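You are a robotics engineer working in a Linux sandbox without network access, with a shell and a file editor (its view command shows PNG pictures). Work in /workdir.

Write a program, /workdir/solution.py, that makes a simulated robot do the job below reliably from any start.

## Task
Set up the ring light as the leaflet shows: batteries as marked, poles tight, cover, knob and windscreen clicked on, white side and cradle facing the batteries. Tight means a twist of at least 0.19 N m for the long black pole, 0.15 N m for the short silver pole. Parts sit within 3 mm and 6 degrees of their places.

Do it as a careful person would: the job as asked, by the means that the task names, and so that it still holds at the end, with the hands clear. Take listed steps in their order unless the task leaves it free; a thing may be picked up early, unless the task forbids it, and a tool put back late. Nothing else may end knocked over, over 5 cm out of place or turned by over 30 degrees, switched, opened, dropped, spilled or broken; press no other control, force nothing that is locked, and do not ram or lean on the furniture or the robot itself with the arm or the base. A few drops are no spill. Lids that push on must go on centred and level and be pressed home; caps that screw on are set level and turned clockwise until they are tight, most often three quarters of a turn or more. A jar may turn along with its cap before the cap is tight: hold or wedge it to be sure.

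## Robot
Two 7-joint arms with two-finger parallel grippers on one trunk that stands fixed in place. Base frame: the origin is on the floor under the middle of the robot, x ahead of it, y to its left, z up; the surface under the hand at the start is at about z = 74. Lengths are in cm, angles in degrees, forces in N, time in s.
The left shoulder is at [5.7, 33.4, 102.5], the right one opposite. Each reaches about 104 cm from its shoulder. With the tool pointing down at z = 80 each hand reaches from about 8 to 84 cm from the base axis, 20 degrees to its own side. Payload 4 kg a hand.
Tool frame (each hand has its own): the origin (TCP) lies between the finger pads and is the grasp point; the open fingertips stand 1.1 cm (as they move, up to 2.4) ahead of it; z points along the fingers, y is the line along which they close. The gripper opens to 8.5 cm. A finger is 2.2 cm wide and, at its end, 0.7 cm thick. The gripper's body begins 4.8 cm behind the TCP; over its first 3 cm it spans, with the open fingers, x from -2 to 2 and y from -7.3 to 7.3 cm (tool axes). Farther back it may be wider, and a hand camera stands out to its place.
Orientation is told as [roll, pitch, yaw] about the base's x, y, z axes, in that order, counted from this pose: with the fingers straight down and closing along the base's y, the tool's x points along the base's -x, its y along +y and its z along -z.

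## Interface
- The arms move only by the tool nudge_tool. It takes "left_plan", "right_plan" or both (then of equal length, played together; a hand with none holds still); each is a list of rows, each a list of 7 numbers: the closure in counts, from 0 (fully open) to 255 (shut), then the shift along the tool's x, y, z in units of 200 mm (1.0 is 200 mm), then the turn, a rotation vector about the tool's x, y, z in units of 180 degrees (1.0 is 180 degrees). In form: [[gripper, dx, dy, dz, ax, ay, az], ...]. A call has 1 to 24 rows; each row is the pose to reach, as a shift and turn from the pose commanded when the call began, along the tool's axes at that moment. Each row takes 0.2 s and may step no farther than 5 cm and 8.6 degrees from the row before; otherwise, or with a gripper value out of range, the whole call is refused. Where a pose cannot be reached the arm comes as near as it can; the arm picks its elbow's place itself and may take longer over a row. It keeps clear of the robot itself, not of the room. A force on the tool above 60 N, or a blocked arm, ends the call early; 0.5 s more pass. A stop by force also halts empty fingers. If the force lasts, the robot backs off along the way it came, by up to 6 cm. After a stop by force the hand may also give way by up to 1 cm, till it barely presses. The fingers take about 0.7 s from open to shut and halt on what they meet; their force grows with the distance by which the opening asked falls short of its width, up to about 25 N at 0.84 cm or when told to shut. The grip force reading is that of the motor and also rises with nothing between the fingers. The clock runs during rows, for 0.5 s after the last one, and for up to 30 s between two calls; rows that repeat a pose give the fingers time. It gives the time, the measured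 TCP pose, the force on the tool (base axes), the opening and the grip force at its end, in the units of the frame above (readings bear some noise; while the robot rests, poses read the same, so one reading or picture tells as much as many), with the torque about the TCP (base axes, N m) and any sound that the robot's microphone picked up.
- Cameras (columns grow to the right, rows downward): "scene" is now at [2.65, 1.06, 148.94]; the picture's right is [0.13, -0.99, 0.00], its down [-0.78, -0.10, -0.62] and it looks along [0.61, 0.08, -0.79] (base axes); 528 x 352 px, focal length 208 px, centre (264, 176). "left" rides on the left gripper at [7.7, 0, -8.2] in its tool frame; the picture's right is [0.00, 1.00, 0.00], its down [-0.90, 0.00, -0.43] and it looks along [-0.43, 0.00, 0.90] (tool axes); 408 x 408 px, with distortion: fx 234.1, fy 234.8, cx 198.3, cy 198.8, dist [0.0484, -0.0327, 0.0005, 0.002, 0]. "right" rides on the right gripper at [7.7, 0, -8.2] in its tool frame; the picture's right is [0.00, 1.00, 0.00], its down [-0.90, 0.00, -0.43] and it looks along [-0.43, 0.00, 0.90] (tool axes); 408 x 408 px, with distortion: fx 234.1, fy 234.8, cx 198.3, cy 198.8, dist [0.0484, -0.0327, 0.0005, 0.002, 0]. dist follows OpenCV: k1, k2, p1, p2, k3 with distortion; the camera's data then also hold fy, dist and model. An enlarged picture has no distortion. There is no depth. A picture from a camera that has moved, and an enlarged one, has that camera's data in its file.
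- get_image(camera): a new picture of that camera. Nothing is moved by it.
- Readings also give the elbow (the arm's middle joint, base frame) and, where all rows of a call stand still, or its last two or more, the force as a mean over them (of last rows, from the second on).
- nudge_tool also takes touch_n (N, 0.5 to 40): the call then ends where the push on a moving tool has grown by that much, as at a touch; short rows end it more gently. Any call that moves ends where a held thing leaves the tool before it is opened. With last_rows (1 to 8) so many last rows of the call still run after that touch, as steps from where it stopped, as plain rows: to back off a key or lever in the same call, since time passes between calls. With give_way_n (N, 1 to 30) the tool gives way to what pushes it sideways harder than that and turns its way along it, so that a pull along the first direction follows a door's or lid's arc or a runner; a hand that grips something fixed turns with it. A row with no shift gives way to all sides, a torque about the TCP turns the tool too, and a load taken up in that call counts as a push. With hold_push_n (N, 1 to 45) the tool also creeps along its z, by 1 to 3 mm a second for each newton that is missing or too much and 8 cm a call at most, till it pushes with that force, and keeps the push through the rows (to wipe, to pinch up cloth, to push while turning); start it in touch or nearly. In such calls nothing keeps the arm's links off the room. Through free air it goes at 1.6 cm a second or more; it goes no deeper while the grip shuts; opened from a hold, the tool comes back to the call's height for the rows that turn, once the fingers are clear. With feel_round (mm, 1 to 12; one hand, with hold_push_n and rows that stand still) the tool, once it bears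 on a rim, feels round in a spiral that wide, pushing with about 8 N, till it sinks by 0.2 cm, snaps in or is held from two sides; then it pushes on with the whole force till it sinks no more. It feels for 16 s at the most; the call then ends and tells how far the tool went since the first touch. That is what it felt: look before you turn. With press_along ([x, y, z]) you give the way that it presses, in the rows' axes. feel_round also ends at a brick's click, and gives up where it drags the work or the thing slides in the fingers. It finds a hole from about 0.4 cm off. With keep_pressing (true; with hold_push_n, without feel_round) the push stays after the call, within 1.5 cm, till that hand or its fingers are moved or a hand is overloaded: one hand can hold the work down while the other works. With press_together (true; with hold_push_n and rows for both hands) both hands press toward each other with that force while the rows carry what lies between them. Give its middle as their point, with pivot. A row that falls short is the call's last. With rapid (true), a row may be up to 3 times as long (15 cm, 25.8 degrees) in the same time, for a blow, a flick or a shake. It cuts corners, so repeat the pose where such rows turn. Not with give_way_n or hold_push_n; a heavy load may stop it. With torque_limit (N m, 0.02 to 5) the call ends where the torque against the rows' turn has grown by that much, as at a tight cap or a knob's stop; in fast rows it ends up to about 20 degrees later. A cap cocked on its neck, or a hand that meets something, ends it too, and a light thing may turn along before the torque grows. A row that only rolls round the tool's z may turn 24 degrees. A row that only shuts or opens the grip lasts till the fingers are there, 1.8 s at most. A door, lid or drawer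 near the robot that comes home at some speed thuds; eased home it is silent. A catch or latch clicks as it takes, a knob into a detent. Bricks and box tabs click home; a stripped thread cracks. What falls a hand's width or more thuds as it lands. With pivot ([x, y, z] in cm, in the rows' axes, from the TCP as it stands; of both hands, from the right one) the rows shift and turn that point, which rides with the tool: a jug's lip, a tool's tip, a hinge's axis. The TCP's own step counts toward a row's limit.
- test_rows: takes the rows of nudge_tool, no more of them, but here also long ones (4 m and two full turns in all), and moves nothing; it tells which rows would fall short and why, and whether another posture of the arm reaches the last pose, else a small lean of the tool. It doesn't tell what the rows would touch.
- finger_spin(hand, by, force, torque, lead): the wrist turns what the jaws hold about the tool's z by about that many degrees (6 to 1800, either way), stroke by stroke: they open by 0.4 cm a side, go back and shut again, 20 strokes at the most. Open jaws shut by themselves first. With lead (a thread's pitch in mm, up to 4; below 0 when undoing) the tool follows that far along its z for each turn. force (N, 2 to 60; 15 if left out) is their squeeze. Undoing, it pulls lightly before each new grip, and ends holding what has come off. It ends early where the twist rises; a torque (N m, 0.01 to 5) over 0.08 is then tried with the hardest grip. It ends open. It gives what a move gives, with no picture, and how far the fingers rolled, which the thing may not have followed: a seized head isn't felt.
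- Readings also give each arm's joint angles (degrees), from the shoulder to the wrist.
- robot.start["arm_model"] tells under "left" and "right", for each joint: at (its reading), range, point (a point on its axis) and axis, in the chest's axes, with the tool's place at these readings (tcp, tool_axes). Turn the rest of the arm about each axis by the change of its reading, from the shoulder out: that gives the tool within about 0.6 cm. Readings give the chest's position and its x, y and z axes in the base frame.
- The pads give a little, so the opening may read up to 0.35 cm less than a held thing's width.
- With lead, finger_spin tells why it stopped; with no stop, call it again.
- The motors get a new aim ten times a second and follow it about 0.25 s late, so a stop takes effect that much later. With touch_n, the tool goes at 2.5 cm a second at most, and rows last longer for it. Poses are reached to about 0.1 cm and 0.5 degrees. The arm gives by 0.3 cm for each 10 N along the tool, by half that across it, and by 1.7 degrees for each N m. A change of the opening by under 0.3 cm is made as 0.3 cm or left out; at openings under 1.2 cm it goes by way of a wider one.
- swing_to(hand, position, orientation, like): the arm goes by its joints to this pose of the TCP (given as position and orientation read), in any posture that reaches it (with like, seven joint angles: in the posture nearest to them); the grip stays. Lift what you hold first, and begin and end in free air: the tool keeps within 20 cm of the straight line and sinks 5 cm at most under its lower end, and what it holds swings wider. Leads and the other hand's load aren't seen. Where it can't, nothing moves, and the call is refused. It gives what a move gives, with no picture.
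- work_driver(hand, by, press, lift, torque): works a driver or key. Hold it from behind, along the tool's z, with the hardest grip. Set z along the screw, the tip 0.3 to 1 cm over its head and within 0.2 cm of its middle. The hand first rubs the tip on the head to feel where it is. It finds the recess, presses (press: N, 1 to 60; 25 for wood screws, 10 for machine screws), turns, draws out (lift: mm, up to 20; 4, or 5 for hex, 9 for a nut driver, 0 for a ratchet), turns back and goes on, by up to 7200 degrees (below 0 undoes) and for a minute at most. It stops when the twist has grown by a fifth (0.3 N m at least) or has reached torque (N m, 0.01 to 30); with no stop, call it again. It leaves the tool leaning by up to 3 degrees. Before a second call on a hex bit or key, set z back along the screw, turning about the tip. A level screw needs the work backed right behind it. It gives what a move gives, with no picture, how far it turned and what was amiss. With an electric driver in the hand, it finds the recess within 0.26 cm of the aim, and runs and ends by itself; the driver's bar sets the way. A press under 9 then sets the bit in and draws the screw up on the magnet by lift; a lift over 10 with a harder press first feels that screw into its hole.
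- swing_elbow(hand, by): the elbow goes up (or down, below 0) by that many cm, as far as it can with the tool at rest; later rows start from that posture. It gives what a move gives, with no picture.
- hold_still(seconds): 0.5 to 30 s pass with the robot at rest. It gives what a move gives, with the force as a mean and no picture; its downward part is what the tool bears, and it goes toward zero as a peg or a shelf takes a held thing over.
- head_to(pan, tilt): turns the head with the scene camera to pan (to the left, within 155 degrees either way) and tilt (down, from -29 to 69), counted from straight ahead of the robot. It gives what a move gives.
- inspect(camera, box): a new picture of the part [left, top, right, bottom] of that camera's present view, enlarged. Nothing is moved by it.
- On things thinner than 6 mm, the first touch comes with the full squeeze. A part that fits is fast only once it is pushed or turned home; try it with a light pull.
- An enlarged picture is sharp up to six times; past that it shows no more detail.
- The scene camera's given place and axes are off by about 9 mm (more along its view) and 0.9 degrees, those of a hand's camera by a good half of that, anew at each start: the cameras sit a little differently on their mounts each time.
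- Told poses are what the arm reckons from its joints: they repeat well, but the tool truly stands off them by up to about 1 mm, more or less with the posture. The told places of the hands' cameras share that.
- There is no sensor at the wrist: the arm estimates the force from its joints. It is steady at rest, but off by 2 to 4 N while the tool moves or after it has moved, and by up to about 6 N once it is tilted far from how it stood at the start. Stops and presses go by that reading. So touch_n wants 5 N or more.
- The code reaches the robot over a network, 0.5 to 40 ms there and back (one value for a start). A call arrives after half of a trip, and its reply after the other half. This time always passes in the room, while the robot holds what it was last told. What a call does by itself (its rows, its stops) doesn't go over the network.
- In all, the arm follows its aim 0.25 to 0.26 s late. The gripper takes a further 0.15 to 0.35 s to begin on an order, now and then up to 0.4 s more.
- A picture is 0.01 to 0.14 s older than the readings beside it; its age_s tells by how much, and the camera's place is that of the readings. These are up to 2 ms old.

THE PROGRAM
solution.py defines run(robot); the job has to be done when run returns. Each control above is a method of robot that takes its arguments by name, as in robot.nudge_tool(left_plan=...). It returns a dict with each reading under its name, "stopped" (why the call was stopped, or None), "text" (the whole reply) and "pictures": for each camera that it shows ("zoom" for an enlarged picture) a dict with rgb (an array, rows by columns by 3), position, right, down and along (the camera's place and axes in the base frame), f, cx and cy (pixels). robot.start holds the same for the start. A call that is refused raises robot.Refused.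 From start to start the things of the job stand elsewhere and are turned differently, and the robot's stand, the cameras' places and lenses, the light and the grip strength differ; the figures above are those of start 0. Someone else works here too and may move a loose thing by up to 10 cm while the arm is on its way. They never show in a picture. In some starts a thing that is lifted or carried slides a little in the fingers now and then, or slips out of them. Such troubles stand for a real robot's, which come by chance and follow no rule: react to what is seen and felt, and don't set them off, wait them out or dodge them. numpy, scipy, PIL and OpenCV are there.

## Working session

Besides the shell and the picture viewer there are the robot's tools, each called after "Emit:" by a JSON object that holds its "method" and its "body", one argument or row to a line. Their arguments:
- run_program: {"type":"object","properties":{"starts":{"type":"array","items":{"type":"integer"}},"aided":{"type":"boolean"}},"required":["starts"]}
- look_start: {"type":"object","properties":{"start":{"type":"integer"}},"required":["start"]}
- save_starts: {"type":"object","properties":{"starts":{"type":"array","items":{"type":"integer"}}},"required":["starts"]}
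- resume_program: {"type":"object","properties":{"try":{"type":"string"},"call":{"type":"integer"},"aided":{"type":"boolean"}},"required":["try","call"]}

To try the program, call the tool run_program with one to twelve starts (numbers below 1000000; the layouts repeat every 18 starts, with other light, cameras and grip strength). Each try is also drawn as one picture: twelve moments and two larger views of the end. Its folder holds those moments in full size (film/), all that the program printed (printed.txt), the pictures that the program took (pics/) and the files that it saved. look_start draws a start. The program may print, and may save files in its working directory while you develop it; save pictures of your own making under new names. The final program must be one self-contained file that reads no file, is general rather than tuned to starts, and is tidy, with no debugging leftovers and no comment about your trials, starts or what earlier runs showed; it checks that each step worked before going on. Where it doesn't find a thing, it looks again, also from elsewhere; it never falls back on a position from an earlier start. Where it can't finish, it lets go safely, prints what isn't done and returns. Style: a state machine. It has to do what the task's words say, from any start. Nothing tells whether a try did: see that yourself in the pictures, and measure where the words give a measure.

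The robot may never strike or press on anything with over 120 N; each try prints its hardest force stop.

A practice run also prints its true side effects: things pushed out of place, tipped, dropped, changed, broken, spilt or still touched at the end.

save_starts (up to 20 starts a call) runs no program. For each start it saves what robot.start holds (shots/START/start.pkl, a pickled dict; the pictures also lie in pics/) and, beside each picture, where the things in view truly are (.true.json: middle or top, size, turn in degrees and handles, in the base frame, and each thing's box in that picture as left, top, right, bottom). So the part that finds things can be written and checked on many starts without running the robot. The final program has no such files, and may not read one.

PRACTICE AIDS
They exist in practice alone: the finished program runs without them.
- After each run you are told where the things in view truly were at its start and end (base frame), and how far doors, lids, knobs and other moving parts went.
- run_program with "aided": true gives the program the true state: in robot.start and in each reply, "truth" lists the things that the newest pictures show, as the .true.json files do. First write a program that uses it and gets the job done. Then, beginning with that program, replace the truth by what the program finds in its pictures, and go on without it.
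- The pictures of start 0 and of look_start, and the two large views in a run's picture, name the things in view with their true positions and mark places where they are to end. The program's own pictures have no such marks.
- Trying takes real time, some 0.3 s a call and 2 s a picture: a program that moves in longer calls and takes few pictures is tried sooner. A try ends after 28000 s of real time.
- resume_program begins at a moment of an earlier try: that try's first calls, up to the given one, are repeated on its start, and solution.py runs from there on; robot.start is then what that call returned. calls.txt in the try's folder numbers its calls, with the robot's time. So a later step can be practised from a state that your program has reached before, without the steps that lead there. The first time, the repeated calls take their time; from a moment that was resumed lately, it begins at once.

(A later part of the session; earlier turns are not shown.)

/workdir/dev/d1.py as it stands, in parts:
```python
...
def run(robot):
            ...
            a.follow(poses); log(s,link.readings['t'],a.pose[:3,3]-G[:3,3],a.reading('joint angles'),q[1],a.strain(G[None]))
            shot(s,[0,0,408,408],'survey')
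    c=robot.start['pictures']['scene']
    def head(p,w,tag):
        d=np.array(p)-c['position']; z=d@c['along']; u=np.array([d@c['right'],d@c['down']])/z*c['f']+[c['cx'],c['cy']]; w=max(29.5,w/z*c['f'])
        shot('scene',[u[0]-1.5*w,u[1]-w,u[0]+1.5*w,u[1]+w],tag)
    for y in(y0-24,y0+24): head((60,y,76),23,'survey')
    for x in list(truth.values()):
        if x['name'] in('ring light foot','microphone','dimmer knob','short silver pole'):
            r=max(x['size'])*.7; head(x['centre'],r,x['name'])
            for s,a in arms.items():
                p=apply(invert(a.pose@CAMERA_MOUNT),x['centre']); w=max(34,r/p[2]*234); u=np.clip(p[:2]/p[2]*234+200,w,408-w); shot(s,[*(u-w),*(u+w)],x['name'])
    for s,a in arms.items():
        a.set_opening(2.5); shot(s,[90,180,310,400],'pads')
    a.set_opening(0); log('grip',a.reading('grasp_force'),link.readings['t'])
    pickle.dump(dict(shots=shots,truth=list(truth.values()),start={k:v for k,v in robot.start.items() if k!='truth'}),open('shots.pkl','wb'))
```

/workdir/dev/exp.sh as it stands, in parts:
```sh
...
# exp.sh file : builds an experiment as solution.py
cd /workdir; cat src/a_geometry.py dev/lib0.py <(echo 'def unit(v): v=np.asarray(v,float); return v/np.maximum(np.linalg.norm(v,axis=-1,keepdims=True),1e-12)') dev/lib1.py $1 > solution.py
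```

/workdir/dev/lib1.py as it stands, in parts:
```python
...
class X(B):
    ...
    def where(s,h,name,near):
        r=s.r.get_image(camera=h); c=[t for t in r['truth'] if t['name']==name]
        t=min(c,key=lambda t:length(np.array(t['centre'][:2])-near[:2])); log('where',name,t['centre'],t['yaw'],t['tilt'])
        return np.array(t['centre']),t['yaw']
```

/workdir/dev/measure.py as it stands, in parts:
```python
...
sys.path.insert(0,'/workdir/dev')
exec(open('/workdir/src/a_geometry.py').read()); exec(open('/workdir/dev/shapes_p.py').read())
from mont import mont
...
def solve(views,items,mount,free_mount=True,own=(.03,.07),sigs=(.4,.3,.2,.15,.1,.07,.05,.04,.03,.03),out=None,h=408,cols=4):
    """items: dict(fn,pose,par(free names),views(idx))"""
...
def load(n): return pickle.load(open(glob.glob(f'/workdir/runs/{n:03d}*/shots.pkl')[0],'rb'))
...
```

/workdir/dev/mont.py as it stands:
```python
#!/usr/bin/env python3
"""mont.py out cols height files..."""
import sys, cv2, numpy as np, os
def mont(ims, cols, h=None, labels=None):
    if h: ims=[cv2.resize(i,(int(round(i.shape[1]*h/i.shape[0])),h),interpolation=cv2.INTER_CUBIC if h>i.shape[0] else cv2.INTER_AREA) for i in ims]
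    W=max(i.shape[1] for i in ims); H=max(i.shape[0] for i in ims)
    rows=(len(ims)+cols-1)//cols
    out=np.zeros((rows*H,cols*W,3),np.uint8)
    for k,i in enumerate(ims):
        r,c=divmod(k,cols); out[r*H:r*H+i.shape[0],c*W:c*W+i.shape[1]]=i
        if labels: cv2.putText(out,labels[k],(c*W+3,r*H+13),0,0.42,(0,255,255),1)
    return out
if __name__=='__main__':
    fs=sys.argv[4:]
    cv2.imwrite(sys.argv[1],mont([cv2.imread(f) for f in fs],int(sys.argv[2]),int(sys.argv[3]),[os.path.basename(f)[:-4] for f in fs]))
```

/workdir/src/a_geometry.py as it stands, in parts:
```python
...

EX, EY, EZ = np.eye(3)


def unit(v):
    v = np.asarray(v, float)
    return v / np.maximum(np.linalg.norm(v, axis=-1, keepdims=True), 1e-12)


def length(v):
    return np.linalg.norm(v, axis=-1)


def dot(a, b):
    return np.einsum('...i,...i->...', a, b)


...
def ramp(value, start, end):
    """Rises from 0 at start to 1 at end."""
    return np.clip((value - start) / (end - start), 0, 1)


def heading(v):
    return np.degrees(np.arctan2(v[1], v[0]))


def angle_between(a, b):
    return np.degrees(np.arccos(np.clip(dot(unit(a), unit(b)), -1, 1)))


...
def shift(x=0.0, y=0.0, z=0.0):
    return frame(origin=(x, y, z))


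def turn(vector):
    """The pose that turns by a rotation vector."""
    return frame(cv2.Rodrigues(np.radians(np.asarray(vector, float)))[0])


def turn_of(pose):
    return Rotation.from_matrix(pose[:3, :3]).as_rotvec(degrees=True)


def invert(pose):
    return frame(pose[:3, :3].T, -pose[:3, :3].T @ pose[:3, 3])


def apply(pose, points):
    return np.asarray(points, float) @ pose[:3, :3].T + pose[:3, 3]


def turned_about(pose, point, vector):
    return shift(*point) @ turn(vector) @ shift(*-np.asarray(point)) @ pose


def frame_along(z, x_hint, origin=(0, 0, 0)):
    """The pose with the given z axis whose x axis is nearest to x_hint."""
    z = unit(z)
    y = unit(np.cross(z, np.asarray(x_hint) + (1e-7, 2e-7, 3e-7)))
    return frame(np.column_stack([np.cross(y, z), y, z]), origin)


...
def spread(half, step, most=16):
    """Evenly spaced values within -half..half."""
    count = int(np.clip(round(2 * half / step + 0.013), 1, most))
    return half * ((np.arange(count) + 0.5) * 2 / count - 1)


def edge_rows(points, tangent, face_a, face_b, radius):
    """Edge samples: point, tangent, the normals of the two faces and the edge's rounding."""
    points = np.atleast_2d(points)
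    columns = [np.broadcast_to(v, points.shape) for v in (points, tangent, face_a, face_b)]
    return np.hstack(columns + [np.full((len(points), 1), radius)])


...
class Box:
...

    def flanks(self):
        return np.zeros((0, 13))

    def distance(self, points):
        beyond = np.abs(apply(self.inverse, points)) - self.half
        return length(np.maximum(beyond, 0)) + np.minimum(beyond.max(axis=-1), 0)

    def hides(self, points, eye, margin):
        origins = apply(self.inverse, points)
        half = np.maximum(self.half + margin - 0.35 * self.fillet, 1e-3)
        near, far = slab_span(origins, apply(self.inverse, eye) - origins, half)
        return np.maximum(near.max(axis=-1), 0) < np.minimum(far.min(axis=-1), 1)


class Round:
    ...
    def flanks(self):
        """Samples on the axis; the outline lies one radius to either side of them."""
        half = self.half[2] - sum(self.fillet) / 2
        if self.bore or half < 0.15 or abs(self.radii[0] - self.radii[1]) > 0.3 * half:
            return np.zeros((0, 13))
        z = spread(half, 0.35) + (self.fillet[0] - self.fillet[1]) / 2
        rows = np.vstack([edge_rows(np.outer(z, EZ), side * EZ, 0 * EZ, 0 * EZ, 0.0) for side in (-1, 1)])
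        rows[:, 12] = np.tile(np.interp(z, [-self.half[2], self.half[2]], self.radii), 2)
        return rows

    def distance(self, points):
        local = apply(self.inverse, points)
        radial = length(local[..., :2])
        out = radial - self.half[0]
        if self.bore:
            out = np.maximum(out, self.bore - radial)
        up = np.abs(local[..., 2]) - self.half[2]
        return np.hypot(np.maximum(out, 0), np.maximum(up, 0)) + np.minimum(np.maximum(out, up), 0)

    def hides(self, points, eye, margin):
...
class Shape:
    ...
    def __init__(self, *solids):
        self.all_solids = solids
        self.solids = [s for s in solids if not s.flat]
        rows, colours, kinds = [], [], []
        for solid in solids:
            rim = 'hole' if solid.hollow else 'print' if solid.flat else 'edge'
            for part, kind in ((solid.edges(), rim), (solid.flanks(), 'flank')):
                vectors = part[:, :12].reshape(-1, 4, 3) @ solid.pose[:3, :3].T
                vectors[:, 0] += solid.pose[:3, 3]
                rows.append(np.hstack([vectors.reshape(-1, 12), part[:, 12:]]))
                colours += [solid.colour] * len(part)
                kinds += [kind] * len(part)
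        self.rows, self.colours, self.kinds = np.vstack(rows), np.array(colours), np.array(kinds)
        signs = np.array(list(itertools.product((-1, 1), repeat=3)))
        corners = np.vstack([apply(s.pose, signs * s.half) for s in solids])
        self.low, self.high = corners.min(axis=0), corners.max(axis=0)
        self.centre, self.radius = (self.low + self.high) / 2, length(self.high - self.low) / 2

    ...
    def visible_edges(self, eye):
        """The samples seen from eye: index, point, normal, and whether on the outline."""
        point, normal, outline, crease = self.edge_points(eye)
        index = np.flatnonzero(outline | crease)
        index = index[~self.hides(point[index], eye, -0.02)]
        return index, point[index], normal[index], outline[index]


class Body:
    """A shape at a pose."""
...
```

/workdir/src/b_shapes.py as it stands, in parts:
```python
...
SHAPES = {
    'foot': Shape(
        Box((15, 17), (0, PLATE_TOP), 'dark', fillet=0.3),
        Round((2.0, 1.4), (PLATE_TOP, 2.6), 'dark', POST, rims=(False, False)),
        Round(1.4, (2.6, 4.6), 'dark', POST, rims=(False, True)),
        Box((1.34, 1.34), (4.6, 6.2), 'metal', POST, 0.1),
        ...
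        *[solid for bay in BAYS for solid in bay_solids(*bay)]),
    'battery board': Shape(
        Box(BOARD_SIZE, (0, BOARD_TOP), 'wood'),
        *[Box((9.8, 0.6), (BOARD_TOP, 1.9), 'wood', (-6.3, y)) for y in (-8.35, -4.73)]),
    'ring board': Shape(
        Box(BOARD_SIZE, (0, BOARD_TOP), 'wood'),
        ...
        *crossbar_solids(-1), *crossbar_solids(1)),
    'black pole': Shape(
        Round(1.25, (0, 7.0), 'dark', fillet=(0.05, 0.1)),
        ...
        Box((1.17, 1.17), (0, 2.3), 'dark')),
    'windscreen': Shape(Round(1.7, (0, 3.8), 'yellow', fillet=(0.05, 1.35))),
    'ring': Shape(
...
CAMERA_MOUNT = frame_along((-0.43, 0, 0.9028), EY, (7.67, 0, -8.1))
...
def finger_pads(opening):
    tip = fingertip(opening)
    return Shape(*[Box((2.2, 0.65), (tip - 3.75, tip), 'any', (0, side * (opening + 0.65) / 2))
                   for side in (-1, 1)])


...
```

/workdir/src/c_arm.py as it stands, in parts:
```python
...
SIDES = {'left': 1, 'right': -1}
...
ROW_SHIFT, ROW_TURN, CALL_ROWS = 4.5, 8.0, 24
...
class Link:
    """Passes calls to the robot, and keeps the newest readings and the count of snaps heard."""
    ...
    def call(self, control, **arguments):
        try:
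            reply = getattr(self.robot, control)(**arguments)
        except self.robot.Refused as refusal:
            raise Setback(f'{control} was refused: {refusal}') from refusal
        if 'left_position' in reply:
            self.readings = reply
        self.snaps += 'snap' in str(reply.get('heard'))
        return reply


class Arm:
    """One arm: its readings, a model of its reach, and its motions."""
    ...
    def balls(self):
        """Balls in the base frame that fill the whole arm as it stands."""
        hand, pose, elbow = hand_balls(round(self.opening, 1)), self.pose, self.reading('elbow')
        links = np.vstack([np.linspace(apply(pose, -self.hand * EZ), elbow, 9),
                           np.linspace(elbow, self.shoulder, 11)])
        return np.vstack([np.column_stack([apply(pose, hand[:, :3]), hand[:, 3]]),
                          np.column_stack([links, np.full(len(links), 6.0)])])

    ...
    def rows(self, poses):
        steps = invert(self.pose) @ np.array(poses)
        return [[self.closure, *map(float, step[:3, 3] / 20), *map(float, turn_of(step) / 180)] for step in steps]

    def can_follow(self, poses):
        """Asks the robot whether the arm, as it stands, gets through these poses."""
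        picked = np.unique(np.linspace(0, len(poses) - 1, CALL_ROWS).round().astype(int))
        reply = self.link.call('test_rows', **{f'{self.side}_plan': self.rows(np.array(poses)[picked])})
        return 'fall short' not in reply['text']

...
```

```bash
cd /workdir && python - <<'E'
s=open('src/a_geometry.py').read()
s=s.replace('''    def flanks(self):
        return np.zeros((0, 13))

''','''    def flanks(self):
        return np.zeros((0, 13))

    def core(self):
        return np.array(list(itertools.product(*[spread(half, 3.0, 4) for half in self.half])))

''')
s=s.replace('''        return rows

    def distance(self, points):
        local''','''        return rows

    def core(self):
        if not self.bore:
            return np.outer(spread(self.half[2], 1.5), EZ)
        angles = np.pi * spread(1.0, 0.25)
        return (self.bore + self.half[0]) / 2 * np.column_stack([np.cos(angles), np.sin(angles), 0 * angles])

    def distance(self, points):
        local''')
s=s.replace('''        self.rows, self.colours, self.kinds = np.vstack(rows), np.array(colours), np.array(kinds)
        signs = np.array(list(itertools.product((-1, 1), repeat=3)))
        corners = np.vstack([apply(s.pose, signs * s.half) for s in solids])
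''','''        rows = np.vstack(rows)
        bare = self.distance(rows[:, :3]) > -rows[:, 12] - 0.03
        self.rows, self.colours, self.kinds = rows[bare], np.array(colours)[bare], np.array(kinds)[bare]
        corners = np.vstack([apply(s.pose, CORNERS * s.half) for s in solids])
''')
s=s.replace("EX, EY, EZ = np.eye(3)\n","EX, EY, EZ = np.eye(3)\nCORNERS = np.array(list(itertools.product((-1, 1), repeat=3)))\n")
s=s.replace('''def turn_of(pose):''','''def nudge(change):
    """The pose that shifts by the first three values and turns by the last three."""
    return shift(*change[:3]) @ turn(change[3:])


def turn_of(pose):''')
s=s.replace('''def edge_rows(''','''def thinned(count, most):
    """At most so many evenly spaced indices."""
    return np.unique(np.linspace(0, count - 1, most).round().astype(int))


def edge_rows(''')
open('src/a_geometry.py','w').write(s)
s=open('src/c_arm.py').read()
s=s.replace('''        picked = np.unique(np.linspace(0, len(poses) - 1, CALL_ROWS).round().astype(int))
        reply = self.link.call('test_rows', **{f'{self.side}_plan': self.rows(np.array(poses)[picked])})
        return 'fall short' not in reply['text']''','''        rows = self.rows(np.array(poses)[thinned(len(poses), CALL_ROWS)])
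        return 'fall short' not in self.link.call('test_rows', **{f'{self.side}_plan': rows})['text']''')
open('src/c_arm.py','w').write(s)
E
cat > src/d_view.py <<'E'


# ----------------------------------------------------------------------------- pictures

# For each colour: its ln(red / green) and ln(blue / green), their spread, and the
# brightness (white is 1) at which it is ruled out and at which it is fully likely.
COLOURS = {
    'green': ((-0.55, -0.36), 0.20, (0.05, 0.15)),
    'orange': ((0.55, -0.72), 0.19, (0.15, 0.30)),
    'red': ((0.95, -0.27), 0.28, (0.15, 0.30)),
    'yellow': ((0.28, -1.50), 0.40, (0.20, 0.40)),
    'teal': ((-0.90, 0.00), 0.27, (0.05, 0.15)),
    'wood': ((0.19, -0.37), 0.09, (0.25, 0.45)),
    'grey': ((0.00, 0.07), 0.04, (0.25, 0.45)),
    'white': ((0.00, 0.00), 0.15, (0.35, 0.55)),
    'dark': ((0.02, -0.03), 0.17, (0.72, 0.42)),
    'metal': ((0.05, -0.10), 0.50, (0.10, 0.40)),
}
DIRECTIONS = 8


class Camera:
    """What is learnt of a camera: how far it sits off its told place, and how it shows white."""

    def __init__(self, name):
        self.name, self.error, self.whites = name, np.zeros(6), []

    def learn_white(self, rgb):
        pixels = rgb[::4, ::4].reshape(-1, 3) + 4.0
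        tint = length(np.log(pixels[:, [0, 2]] / pixels[:, 1:2]))
        pale = pixels[(tint < 0.2) & (pixels[:, 1] > 100) & (pixels.max(axis=1) < 250)]
        if len(pale) > 500:
            self.whites.append(np.median(pale / pale[:, 1:2], axis=0) * np.median(pale[:, 1]))

    @property
    def white(self):
        return np.median(self.whites, axis=0) if self.whites else np.full(3, 175.0)


class View:
    """An enlarged (so undistorted) picture, and how the robot stood when it was taken."""

    def __init__(self, camera, picture, arms):
        self.camera, self.rgb, self.f = camera, picture['rgb'], float(picture['f'])
        self.middle = np.array([picture['cx'], picture['cy']]) - 0.5
        self.size = np.array(self.rgb.shape[1::-1])
        self.offset, self.maps, self.pads = np.zeros(6), {}, None
        self.balls = np.vstack([arm.balls() for arm in arms.values()])
        if camera.name in arms:
            arm = arms[camera.name]
            self.told = arm.pose @ CAMERA_MOUNT
            self.pads = Body('pads', finger_pads(arm.opening), arm.pose)
        else:
            self.told = frame_along(picture['along'], picture['right'], picture['position'])

    @property
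    def pose(self):
        return self.told @ nudge(self.camera.error + self.offset)

    def project(self, points):
        """The pixels of points and their depths."""
        local = apply(invert(self.pose), points)
        return local[..., :2] / np.maximum(local[..., 2:], 0.1) * self.f + self.middle, local[..., 2]

    def contains(self, pixels, border=3):
        return np.all((pixels > border) & (pixels < self.size - 1 - border), axis=-1)

    def at(self, image, pixels):
        index = np.clip(np.rint(pixels), 0, self.size - 1).astype(int)
        return image[index[..., 1], index[..., 0]]

    def sees(self, points, bodies=()):
        """Per point: whether it is in the picture and hidden neither by the robot nor by the bodies."""
        pixels, depth = self.project(points)
        seen = self.contains(pixels) & (depth > 2) & (depth < self.at(self.robot_depth, pixels))
        eye = self.pose[:3, 3]
        for body in bodies:
            if seen.any():
                seen[seen] = ~body.hides(points[seen] + 0.3 * unit(eye - points[seen]), eye, 0.03)
        return seen

    @functools.cached_property
    def robot_depth(self):
        """Per pixel: the depth at which the robot itself is in the way."""
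        depth = np.full(self.rgb.shape[:2], 1e3, np.float32)
        centres, radii = apply(invert(self.pose), self.balls[:, :3]), self.balls[:, 3] + 0.1
        angles = np.pi * spread(1.0, 0.14)
        for index in np.argsort(-centres[:, 2]):
            centre, radius = centres[index], radii[index]
            if centre[2] > 0.5 and length(centre) > radius + 1:
                across, shrink = unit(np.cross(centre, EX)), 1 - (radius / length(centre)) ** 2
                circle = np.outer(np.cos(angles), across) + np.outer(np.sin(angles), np.cross(unit(centre), across))
                rim = centre * shrink + radius * np.sqrt(shrink) * circle
                pixels = rim[:, :2] / np.maximum(rim[:, 2:], 0.3) * self.f + self.middle
                cv2.fillConvexPoly(depth, np.clip(np.rint(pixels), -9000, 9000).astype(np.int32),
                                   float(centre[2] - radius))
        return depth

    @functools.cached_property
    def tone(self):
        return cv2.GaussianBlur(np.sqrt(self.rgb + np.float32(10)), (0, 0), 0.8)

    def likely(self, colour):
        """Per pixel: how well it matches a colour, from 0 to 1."""
        if colour not in self.maps and colour in COLOURS:
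            centre, scatter, brightness = COLOURS[colour]
            rgb = (self.tone ** 2 - 6) / self.camera.white.astype(np.float32)
            miss = sum((np.log(rgb[..., channel] / rgb[..., 1]) - value) ** 2
                       for channel, value in zip((0, 2), centre))
            self.maps[colour] = np.exp(-0.5 * miss / scatter ** 2) * ramp(rgb.max(axis=2), *brightness)
        return self.maps.get(colour, np.broadcast_to(np.float32(1), self.rgb.shape[:2]))

    def edge_maps(self, reach):
        """Per direction and pixel: how clear an edge lies within reach pixels, from 0 to 255."""
        if reach not in self.maps:
            dx, dy = (cv2.Sobel(self.tone, -1, *order, scale=1 / 8) for order in ((1, 0), (0, 1)))
            xx, xy, yy = dot(dx, dx), dot(dx, dy), dot(dy, dy)
            angles = np.pi * np.arange(DIRECTIONS, dtype=np.float32) / DIRECTIONS
            slopes = np.array([np.sqrt(np.abs(c * c * xx + 2 * c * s * xy + s * s * yy))
                               for c, s in zip(np.cos(angles), np.sin(angles))])
            across = np.maximum(slopes - np.roll(slopes, DIRECTIONS // 2, axis=0) - 0.03, 0)
            disc = cv2.getStructuringElement(cv2.MORPH_ELLIPSE, (2 * reach - 1,) * 2)
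            self.maps[reach] = np.array([
                cv2.GaussianBlur(cv2.dilate((255 * edge / (edge + 0.12)).astype(np.uint8), disc), (0, 0), reach / 2)
                for edge in across])
        return self.maps[reach]

    def nearest_edges(self, pixels, normals, scatter):
        """Per sample: how far along its normal the picture's edge lies, and how sure that is."""
        steps = np.arange(-int(3 * scatter + 3), int(3 * scatter + 4))
        spots = (pixels[:, None] + steps[:, None] * normals[:, None]).astype(np.float32)
        along = (normals[:, None, ::-1] * (-1.5, 1.5)).astype(np.float32)
        profile = sum(cv2.remap(self.tone, spots + side * along, None, cv2.INTER_LINEAR,
                                borderMode=cv2.BORDER_REPLICATE) for side in (-1, 0, 1)) / 3
        slope = length(profile[:, 2:] - profile[:, :-2]) / 2
        before, here, after = slope[:, :-2], slope[:, 1:-1], slope[:, 2:]
        peak = (here >= before) & (here > after) & (here > 0.08)
        offset = steps[2:-2] + np.where(peak, (before - after) / np.minimum(before - 2 * here + after, -1e-6) / 2, 0)
        weight = peak * here ** 2 / (here ** 2 + 0.09) * np.exp(-0.5 * (offset / scatter) ** 2)
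        total = weight.sum(axis=1)
        return (weight * offset).sum(axis=1) / (total + 1e-9), total / (total + 0.2)


# ----------------------------------------------------------------------------- fitting shapes to edges

# How far a pose may stray in a fit: along and about the axes, as standard deviations.
FREE = (1.0, 1.0, 1.0, 15, 15, 15)
LEVEL = (1.0, 1.0, 0.02, 0.1, 0.1, 15)
FIXED = (1e-3,) * 6
MOUNT_SLACK = (0.5, 0.5, 0.7, 0.7, 0.7, 0.7)
VIEW_SLACK = (0.03, 0.03, 0.03, 0.06, 0.06, 0.06)
NARROWING = (0.35, 0.25, 0.18, 0.12, 0.08, 0.05, 0.04)


class Sighting:
    """The edges of one body that one view shows."""

    def __init__(self, body, view, others=()):
        self.body, self.view = body, view
        index, points, normals, outline = body.shape.visible_edges(apply(invert(body.pose), view.pose[:3, 3]))
        placed = apply(body.pose, points)
        if body is view.pads:
            seen = view.contains(view.project(placed)[0]) & (points[:, 2] > body.shape.high[2] - 2.5)
        else:
            seen = view.sees(placed, [other for other in others if other is not body])
        self.points, self.normals, self.outline = points[seen], normals[seen], outline[seen]
        self.tangents, self.colours = body.shape.rows[index[seen], 3:6], body.shape.colours[index[seen]]

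    def measure(self, scatter):
        """Per sample: the edge's miss in pixels, its weight, and its gradients by body and camera pose."""
        view, camera = self.view, self.view.pose
        relative = invert(camera) @ self.body.pose
        local = apply(relative, self.points)
        across = np.cross(local, self.tangents @ relative[:3, :3].T)
        scale = view.f / local[:, 2:]
        gradient = across / length(across[:, :2])[:, None] * scale
        miss, sure = view.nearest_edges(local[:, :2] * scale + view.middle, unit(across[:, :2]),
                                        max(0.9, scatter * scale.mean()))
        placed = gradient @ camera[:3, :3].T
        lever = apply(self.body.pose, self.points) - self.body.centre
        return (miss, sure, np.hstack([placed, np.radians(np.cross(lever, placed))]),
                -np.hstack([gradient, np.radians(np.cross(local, gradient))]), max(0.8, 0.035 * scale.mean()))

    def agreement(self):
        """Per outline sample: how well the picture bears it out with an edge and the right colour."""
        miss, sure, _, _, noise = self.measure(0.06)
        inside = self.view.project(apply(self.body.pose, self.points - 0.27 * self.normals))[0]
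        colour = np.zeros(len(miss))
        for name in set(self.colours):
            colour[self.colours == name] = self.view.at(self.view.likely(name), inside[self.colours == name])
        return (np.minimum(sure / 0.7, 1) * np.exp(-0.25 * (miss / noise) ** 2) * (0.3 + 0.7 * colour))[self.outline]


def sightings(bodies, views, others):
    found = [Sighting(body, view, others) for body in bodies for view in views if within_view(body, view)]
    return [sighting for sighting in found if len(sighting.points) > 4]


def within_view(body, view):
    pixel, depth = view.project(body.centre)
    return depth > 3 and view.contains(pixel, -view.f * body.shape.radius / depth)


def support(body, views, others=()):
    """How well the views bear out a body's pose, from 0 to 1, and on how many edge samples that rests."""
    votes = np.concatenate([[], *[sighting.agreement() for sighting in sightings([body], views, others)]])
    return votes.sum() / (len(votes) + 4), len(votes)


def stiffness(slack, axes=np.eye(3)):
    """The information matrix of a slack that is given along some axes."""
    both = np.kron(np.eye(2), axes)
    return both @ np.diag(1 / np.square(slack)) @ both.T


def fit(priors, views, others=(), scatters=NARROWING, adjust=None):
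    """Moves bodies onto the edges in the views.

    priors maps each body to the stiffness that ties it to its present pose. With adjust='views'
    each view's pose may give a little as well, and with adjust='cameras' also the cameras' mounts.
    """
    cameras = list(dict.fromkeys(view.camera for view in views)) if adjust == 'cameras' else []
    free = [*priors, *(views if adjust else ()), *cameras]
    slots = {thing: np.arange(6) + 6 * number for number, thing in enumerate(free)}
    strayed = {body: np.zeros(6) for body in priors}
    for number, scatter in enumerate(scatters):
        if number % 3 == 0:
            seen = sightings(priors, views, [*priors, *others])
            seen += [Sighting(view.pads, view) for view in views if cameras and view.pads]
        normal, target = np.zeros((6 * len(free),) * 2), np.zeros(6 * len(free))
        for sighting in (sighting for sighting in seen if len(sighting.points)):
            miss, sure, by_body, by_camera, noise = sighting.measure(scatter)
            terms = [(slots[thing], gradient) for thing, gradient in (
                (sighting.body, by_body), (sighting.view, by_camera), (sighting.view.camera, by_camera))
                if thing in slots]
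            columns, gradients = np.concatenate([t[0] for t in terms]), np.hstack([t[1] for t in terms])
            weighted = gradients.T * sure / (3 * noise ** 2)
            normal[np.ix_(columns, columns)] += weighted @ gradients
            target[columns] += weighted @ miss
        ties = [(body, priors[body], strayed[body]) for body in priors]
        ties += [(view, stiffness(VIEW_SLACK), view.offset) for view in views if adjust]
        ties += [(camera, stiffness(MOUNT_SLACK), camera.error) for camera in cameras]
        for thing, tie, state in ties:
            normal[np.ix_(slots[thing], slots[thing])] += tie
            target[slots[thing]] -= tie @ state
        step = np.linalg.solve(normal, target)
        for thing, _, state in ties:
            state += step[slots[thing]]
        for body in priors:
            change = step[slots[body]]
            body.pose = shift(*change[:3]) @ turned_about(body.pose, body.centre, change[3:])
E
cat > src/e_search.py <<'E'


# ----------------------------------------------------------------------------- finding things

TABLE_HEIGHT = 74.0
WORK_AREA = ((28.0, -72.0), (96.0, 72.0))
SUPPORTS = ('foot', 'battery board', 'ring board')
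BOX_STANCES = (EZ, -EZ, EY, -EY, EX, -EX)

# For round parts: the angles between axis and vertical at which they rest on a level surface,
# and those at which they are looked for on a step.
ROUND_STANCES = {
    'battery': ((90, 0), (65, 78, 102, 115)),
    'knob': ((0, 90, 180), (18, 36, 65, 115, 150)),
    'black pole': ((0, 90), (60, 70, 80, 100, 110, 120)),
    'silver pole': ((0, 90), (62, 76, 104, 118)),
    'microphone': ((0, 90), (60, 70, 80, 100, 110)),
    'windscreen': ((0, 90, 180), (25, 60, 120, 150)),
}


def stances(name):
    """The directions, in a thing's own axes, that point up when it rests level and when it leans."""
    if name in ROUND_STANCES:
        return [[turn(angle * EY)[:3, 2] for angle in angles] for angles in ROUND_STANCES[name]]
    return ([EZ] if name in SUPPORTS else BOX_STANCES), []


def is_slab(solid):
    return isinstance(solid, Box) and solid.half[:2].min() > 5


def likeness(shape, axes, origins, views, masks, tolerance):
    """Scores many poses of a shape by the edges and colours along its outline."""
    usable = np.flatnonzero(shape.kinds != 'hole')
    picked = usable[thinned(len(usable), 56 if shape.radius < 5 else 110)]
    point, tangent, face_a, face_b = (shape.rows[picked, i:i + 3].astype(np.float32) for i in (0, 3, 6, 9))
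    radius, colours = shape.rows[picked, 12].astype(np.float32), shape.colours[picked]
    sideways = np.cross(face_a + face_b * (shape.kinds[picked, None] == 'edge'), tangent)
    total, count = np.zeros(len(axes)), np.zeros(len(axes))
    centres = origins + axes @ shape.centre
    for view, mask in zip(views, masks):
        camera, (pixels, depth) = view.pose, view.project(centres)
        hopeful = np.flatnonzero(view.contains(pixels, -30) & (depth > 4) & (total > 0.22 * count - 3))
        if not len(hopeful):
            continue
        edges = view.edge_maps(max(1, round(tolerance * view.f / np.median(depth[hopeful]))))
        for batch in np.array_split(hopeful, len(hopeful) // 1500 + 1):
            rotation = (camera[:3, :3].T @ axes[batch]).astype(np.float32)
            origin = ((origins[batch] - camera[:3, 3]) @ camera[:3, :3]).astype(np.float32)
            eye = -np.einsum('nij,ni->nj', rotation, origin)
            x, y, z = (rotation @ point.T + origin[:, :, None]).transpose(1, 0, 2)
            tx, ty, tz = (rotation @ tangent.T).transpose(1, 0, 2)
            a, b, side = (eye @ v.T - dot(point, v) for v in (face_a, face_b, sideways))
            nx, ny = y * tz - z * ty, z * tx - x * tz
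            direction = np.rint(np.arctan2(ny, nx) * (DIRECTIONS / np.pi)).astype(int) % DIRECTIONS
            size, scale = np.copysign(np.sqrt(nx * nx + ny * ny) + 1e-6, side + 1e-6), view.f / np.maximum(z, 1)

            def pixel(outward):
                return tuple(np.clip((centre + outward * normal / size) * scale + float(middle + 0.5), 0, most - 1)
                             .astype(int) for centre, normal, middle, most
                             in zip((y, x), (ny, nx), view.middle[::-1], view.rgb.shape))

            inside = pixel(radius - 0.35)
            seen = ((a * b < 0) | (shape.kinds[picked] != 'edge')) & mask[inside]
            colour = np.empty(seen.shape, np.float32)
            for name in set(colours):
                own = colours == name
                colour[:, own] = view.likely(name)[inside[0][:, own], inside[1][:, own]]
            total[batch] += (seen * edges[(direction, *pixel(radius))] * (0.3 + 0.7 * colour)).sum(axis=1) / 255
            count[batch] += seen.sum(axis=1)
    return total / (count + len(picked) / 2)


def open_pixels(view, bodies, colour=None):
    """Per pixel: whether it shows neither the robot nor a known thing, slabs of other colours aside."""
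    mask, eye = (view.robot_depth > 150).astype(np.uint8), view.pose[:3, 3]
    for body in (body for body in bodies if within_view(body, view)):
        for solid in body.shape.all_solids:
            if not is_slab(solid) or solid.colour == colour:
                for piece in solid.pieces():
                    pixels, depth = view.project(apply(body.pose @ solid.pose, piece))
                    if depth.min() > 1:
                        cv2.fillConvexPoly(mask, cv2.convexHull(np.rint(pixels).astype(np.int32)), 0)
    mask[[0, -1]] = mask[:, [0, -1]] = 0
    return mask.astype(bool)


class Search:
    """Tries a thing in all its stances and headings all over an area, and fits the best poses."""

    def __init__(self, name, views, known, table, area=WORK_AREA):
        self.name, self.shape, self.views, self.known, self.table = name, SHAPES[name], views, known, table
        self.cell = 0.9 if name in SUPPORTS else 0.6
        self.corner = np.append(area[0], table)
        self.counts = np.ceil((np.array(area[1]) - area[0]) / self.cell).astype(int)
        self.masks = [open_pixels(view, known, self.shape.solids[0].colour) for view in views]
        self.layers = {}

    def terrain(self):
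        """Per cell: the height above the table of what a part may rest on."""
        cells = np.stack(np.meshgrid(*map(np.arange, self.counts), [0], indexing='ij'), axis=-1)[:, :, 0]
        heights = np.zeros(self.counts, np.float32)
        for body in self.known if self.name not in SUPPORTS else ():
            for solid in body.shape.solids:
                top = solid.pose[2, 3] + solid.half[2]
                if body.name in (*SUPPORTS, 'cover') and solid.half[:2].max() > 3:
                    local = apply(invert(body.pose), self.corner + self.cell * cells)
                    local[..., 2] = top - 0.1
                    over = solid.distance(local) < 0.05
                    heights[over] = np.maximum(heights[over], body.pose[2, 3] + top - self.table)
        return heights

    def layer(self, colour, level):
        """Per cell, at a height: the share of the views that show a colour there."""
        if (colour, level) not in self.layers:
            votes = np.zeros((*self.counts, 2), np.float32)
            for view, mask in zip(self.views, self.masks):
                if (colour, view) not in self.layers:
                    likely = view.likely(colour) * (view.edge_maps(6).mean(axis=0) / 110 if colour == 'metal' else 1)
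                    self.layers[colour, view] = np.dstack([np.minimum(likely, 1) * mask, mask]).astype(np.float32)
                plane = (invert(view.pose) @ shift(*self.corner + level * self.cell * EZ))[:3, [1, 0, 3]]
                lens = np.array([[view.f, 0, view.middle[0]], [0, view.f, view.middle[1]], [0, 0, 1]])
                votes += cv2.warpPerspective(self.layers[colour, view], lens @ plane * (self.cell, self.cell, 1),
                                             tuple(map(int, self.counts[::-1])),
                                             flags=cv2.WARP_INVERSE_MAP | cv2.INTER_LINEAR)
            self.layers[colour, level] = votes[..., 0] / (votes[..., 1] + 0.6)
        return self.layers[colour, level]

    def moved(self, grid, offset):
        """A grid as it reads at an offset from each cell."""
        warp = np.array([[1, 0, offset[1] / self.cell], [0, 1, offset[0] / self.cell]])
        return cv2.warpAffine(grid, warp, grid.shape[::-1], flags=cv2.WARP_INVERSE_MAP | cv2.INTER_NEAREST)

    def candidates(self, most):
        """The resting poses at which the thing's core has the right colours in most views."""
        shape, terrain, found = self.shape, self.terrain(), []
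        cores = [(point, solid.colour) for solid in shape.solids if solid.half.min() > 0.2 and solid.half.max() > 0.8
                 for point in apply(solid.pose, solid.core())]
        cores = [cores[index] for index in thinned(len(cores), 12)]
        hull = np.vstack([apply(solid.pose, piece) for solid in shape.solids for piece in solid.pieces()])
        level, leaning = stances(self.name)
        for number, up in enumerate([*level, *leaning]):
            spun = self.name in ROUND_STANCES and abs(up[2]) > 0.99
            for yaw in 180 * spread(1.0, 2.0 if spun else min(0.17, 0.55 * self.cell / shape.radius), 90):
                axes = (turn(yaw * EZ) @ invert(frame_along(up, EX)))[:3, :3]
                offsets = (hull - shape.centre) @ axes.T
                under = [(self.moved(terrain, offset), offset[2]) for offset in underside(offsets)]
                height = np.max([ground - depth for ground, depth in under], axis=0)
                possible = np.ptp([ground for ground, _ in under], axis=0) > (0.3 if number >= len(level) else -1)
                levels, score = np.rint(height / self.cell).astype(int), np.zeros(self.counts, np.float32)
                for base in np.unique(levels[possible]):
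                    for point, colour in cores:
                        offset = axes @ (point - shape.centre)
                        layer = self.layer(colour, base + round(offset[2] / self.cell))
                        score += (levels == base) * self.moved(layer, offset) / len(cores)
                cells = np.argwhere(possible & (score > 0.25))
                centres = self.corner + np.column_stack([cells * self.cell, height[tuple(cells.T)]])
                found.append((score[tuple(cells.T)], np.broadcast_to(axes.astype(np.float32), (len(cells), 3, 3)),
                              centres - axes @ shape.centre))
        score, axes, origins = (np.concatenate(column) for column in zip(*found))
        best = np.argsort(-score)[:most]
        return axes[best], origins[best]

    def results(self, seeds=8):
        """Pairs of support and body, the best first."""
        colour = self.shape.solids[0].colour
        axes, origins = self.candidates(60000 if colour == 'metal' else 12000)
        score, found = likeness(self.shape, axes, origins, self.views, self.masks, 0.6 * self.cell), []
        centres = origins + axes @ self.shape.centre
        while len(found) < seeds and score.max(initial=0) > 0.15:
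            best = score.argmax()
            body = Body(self.name, self.shape, frame_along(axes[best][:, 2], axes[best][:, 0], origins[best]))
            body.coarse = score[best]  # dev
            alike = dot(axes[:, :, 2], axes[best, :, 2]) if self.name in ROUND_STANCES else \
                (np.einsum('nij,ij->n', axes, axes[best]) - 1) / 2
            near = length(centres - centres[best])
            score *= np.where(near < 2.5, np.where((near < 1.4) & (alike > 0.85), 0, 0.93), 1)
            fit({body: stiffness(LEVEL if self.name in SUPPORTS else FREE)}, self.views, self.known)
            found.append((support(body, self.views, self.known)[0] * self.plausible(body), body))
        return sorted(found, key=lambda pair: -pair[0])

    def plausible(self, body):
        """Whether the body is sunk neither into the table nor into a known thing."""
        core = np.vstack([apply(body.pose @ solid.pose, solid.core()) for solid in body.shape.solids[:1]])
        room = min([core[:, 2].min() - self.table] + [other.distance(core).min() for other in self.known])
        return room > 0.4 * body.shape.solids[0].half.min()


def underside(offsets):
    """The lowest of the points in each square of a coarse grid."""
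    order = np.argsort(offsets[:, 2] + 1e-3 * length(offsets[:, :2]))
    squares = np.rint(offsets[order, :2] / max(1.5, np.abs(offsets[:, :2]).max() / 2))
    return offsets[order[np.unique(squares, axis=0, return_index=True)[1]]]
E
python - <<'E'
s=open('/workdir/src/a_geometry.py').read()
s=s.replace('''    def core(self):
        return np.array(list(''','''    def pieces(self):
        """Sets of points whose convex hulls make up the solid."""
        return [CORNERS * self.half]

    def core(self):
        return np.array(list(''')
s=s.replace('''    def core(self):
        if not self.bore:''','''    def pieces(self):
        angles = np.linspace(0, 2 * np.pi, 17)
        circle = np.column_stack([np.cos(angles), np.sin(angles), 0 * angles])
        if not self.bore:
            return [np.vstack([radius * circle + z * EZ for radius, z
                               in np.linspace((self.radii[0], -self.half[2]), (self.radii[1], self.half[2]), 5)])]
        rims = np.array([radius * circle + side * self.half[2] * EZ
                         for radius in (self.bore, self.half[0]) for side in (-1, 1)])
        return [rims[:, index:index + 2].reshape(-1, 3) for index in range(16)]

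    def core(self):
        if not self.bore:''')
open('/workdir/src/a_geometry.py','w').write(s)
E
cat > dev/ds.py <<'E'
"""offline access to the survey datasets"""
import os
os.environ['OMP_NUM_THREADS']=os.environ['OPENBLAS_NUM_THREADS']='1'
import pickle,glob,sys,time
sys.path.insert(0,'/workdir/dev')
from mont import mont
def log(*a): pass
for f in sorted(glob.glob('/workdir/src/[a-y]_*.py')): exec(compile(open(f).read(),f,'exec'))
cv2.setNumThreads(1)
np.set_printoptions(precision=2,suppress=True,linewidth=200)
NAMES={'ring light foot':'foot','crossbar':'crossbar','small light ring':'ring','phone cradle':'cradle','microphone':'microphone','battery':'battery','battery cover':'cover','dimmer knob':'knob','long black pole':'black pole','short silver pole':'silver pole','foam windscreen':'windscreen','battery parts board':'battery board','ring parts board':'ring board'}
def dataset(s):
    d=pickle.load(open(glob.glob(f'/workdir/runs/01[678]_start{s}/shots.pkl')[0],'rb'))
    class R: start=d['start']
    link=Link(R); arms={k:Arm(link,k) for k in SIDES}; cams={k:Camera(k) for k in('left','right','scene')}; views=[]
    for c in d['shots']:
        link.readings=c['read']; v=View(cams[c['cam']],c,arms); v.tag=c['tag']; views.append(v)
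        if v.tag=='survey': v.camera.learn_white(v.rgb)
    return views,[dict(t,name=NAMES[t['name']]) for t in d['truth'] if t['name'] in NAMES],cams,arms
def miss(b,truth):
    c=[t for t in truth if t['name']==b.name]
    t=min(c,key=lambda t:length(t['centre']-b.centre)); return b.centre-t['centre'],t
def draw(v,bodies,around=None,r=6,size=200):
    im=v.rgb[:,:,::-1].copy(); k=1; o=np.zeros(2)
    if around is not None:
        p,z=v.project(np.array(around,float)); w=r*v.f/z; k=size/2/w; o=p-w
        im=cv2.warpAffine(im,np.array([[k,0,-k*o[0]],[0,k,-k*o[1]]]),(size,size),flags=cv2.INTER_CUBIC)
    for b in bodies:
        for s in ([Sighting(b,v)] if b is v.pads else sightings([b],[v],bodies)):
            for u in (v.project(apply(b.pose,s.points))[0]-o)*k: cv2.circle(im,(int(u[0]*16),int(u[1]*16)),9,(255,0,255),-1,cv2.LINE_AA,4)
    return im
E
cat > dev/t1.py <<'E'
exec(open('/workdir/dev/ds.py').read())
for s in map(int,sys.argv[1:]):
    allv,truth,cams,arms=dataset(s); views=[v for v in allv if v.tag=='survey']; known=[]; print('== start',s)
    for name in('foot','battery board','ring board','ring','cradle','crossbar','cover','windscreen','knob','battery','battery','battery','black pole','microphone','silver pole'):
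        t=time.time(); res=Search(name,views,known,74.0).results(); t1=time.time()-t
        if not res: print(name,'none'); continue
        b=res[0][1]; known.append(b)
        if name in SUPPORTS:
            fit({k:stiffness((1,1,.3,.2,.2,5)) for k in known},views,scatters=(.7,.6,.5,.4)+NARROWING if name=='foot' else NARROWING,adjust='cameras')
        e,tr=miss(b,truth); wrong=[r[0] for r in res if length(miss(r[1],truth)[0])>2.5]
        print('%-14s %.1fs %.1fs sup %.2f/%.2f n%d coarse %.2f'%(name,t1,time.time()-t-t1,res[0][0],*support(b,views,known),b.coarse),e,'yaw %.0f/%.0f tilt %.0f/%d'%(heading(b.pose[:,2 if name=='battery' else 0]),tr['yaw'],angle_between(b.pose[:3,2],EZ),tr['tilt']),'wrong',np.array(wrong[:1]),'BAD' if length(e)>.35 else '')
    for c in cams.values(): print(c.name,c.error)
E
python dev/t1.py 18
```

```text
== start 18
foot           3.7s 0.3s sup 0.50/0.72 n3361 coarse 0.61 [-0.04  0.12 -0.25] yaw -90/-90 tilt 0/0 wrong [0.33] 
battery board  1.8s 0.3s sup 0.42/0.51 n1444 coarse 0.44 [0.02 0.01 0.08] yaw -90/-90 tilt 0/0 wrong [0.32] 
ring board     1.4s 0.4s sup 0.30/0.34 n1506 coarse 0.35 [-0.12 -0.06  0.01] yaw -74/-74 tilt 0/0 wrong [0.21] 
ring           7.0s 0.0s sup 0.45/0.45 n794 coarse 0.39 [-0.06  0.01  0.06] yaw -74/-74 tilt 0/0 wrong [0.28] 
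cradle         1.7s 0.0s sup 0.39/0.39 n668 coarse 0.27 [-0.05  0.02 -0.07] yaw -74/-74 tilt 1/0 wrong [0.15] 
crossbar       3.2s 0.0s sup 0.54/0.54 n1500 coarse 0.44 [-0.02 -0.03  0.  ] yaw -90/-90 tilt 0/0 wrong [0.34] 
cover          2.0s 0.0s sup 0.47/0.47 n879 coarse 0.37 [-0.05 -0.01  0.04] yaw 168/168 tilt 1/0 wrong [0.22] 
windscreen     1.1s 0.0s sup 0.40/0.40 n406 coarse 0.41 [0.01 0.3  0.11] yaw 81/147 tilt 79/0 wrong [] 
knob           0.8s 0.0s sup 0.53/0.53 n245 coarse 0.40 [-0.2  -0.07 -0.19] yaw -136/-6 tilt 148/29 wrong [] 
battery        1.5s 0.0s sup 0.48/0.48 n406 coarse 0.36 [-0.11 -0.   -0.12] yaw 180/-180 tilt 91/99 wrong [] 
battery        0.9s 0.0s sup 0.43/0.43 n311 coarse 0.33 [-0.05 -0.01 -0.02] yaw -10/-11 tilt 90/18 wrong [] 
battery        0.7s 0.0s sup 0.38/0.38 n494 coarse 0.33 [-0.02  0.02 -0.05] yaw 94/95 tilt 92/135 wrong [] 
black pole     1.5s 0.0s sup 0.59/0.59 n497 coarse 0.52 [-0.12  0.08 -0.02] yaw -15/108 tilt 0/0 wrong [0.37] 
microphone     3.6s 0.0s sup 0.62/0.62 n152 coarse 0.36 [ 27.79 -45.42  -4.32] yaw 59/111 tilt 89/0 wrong [0.62] BAD
silver pole    4.3s 0.0s sup 0.63/0.63 n541 coarse 0.59 [-0.13  0.13 -0.07] yaw 172/-72 tilt 83/90 wrong [0.55] 
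left [ 0.38 -0.11 -0.57  0.46 -0.16 -0.19]
right [-0.06  0.06  0.91  0.43 -0.11  0.52]
scene [0.29 0.73 1.05 0.16 0.04 0.75]
```

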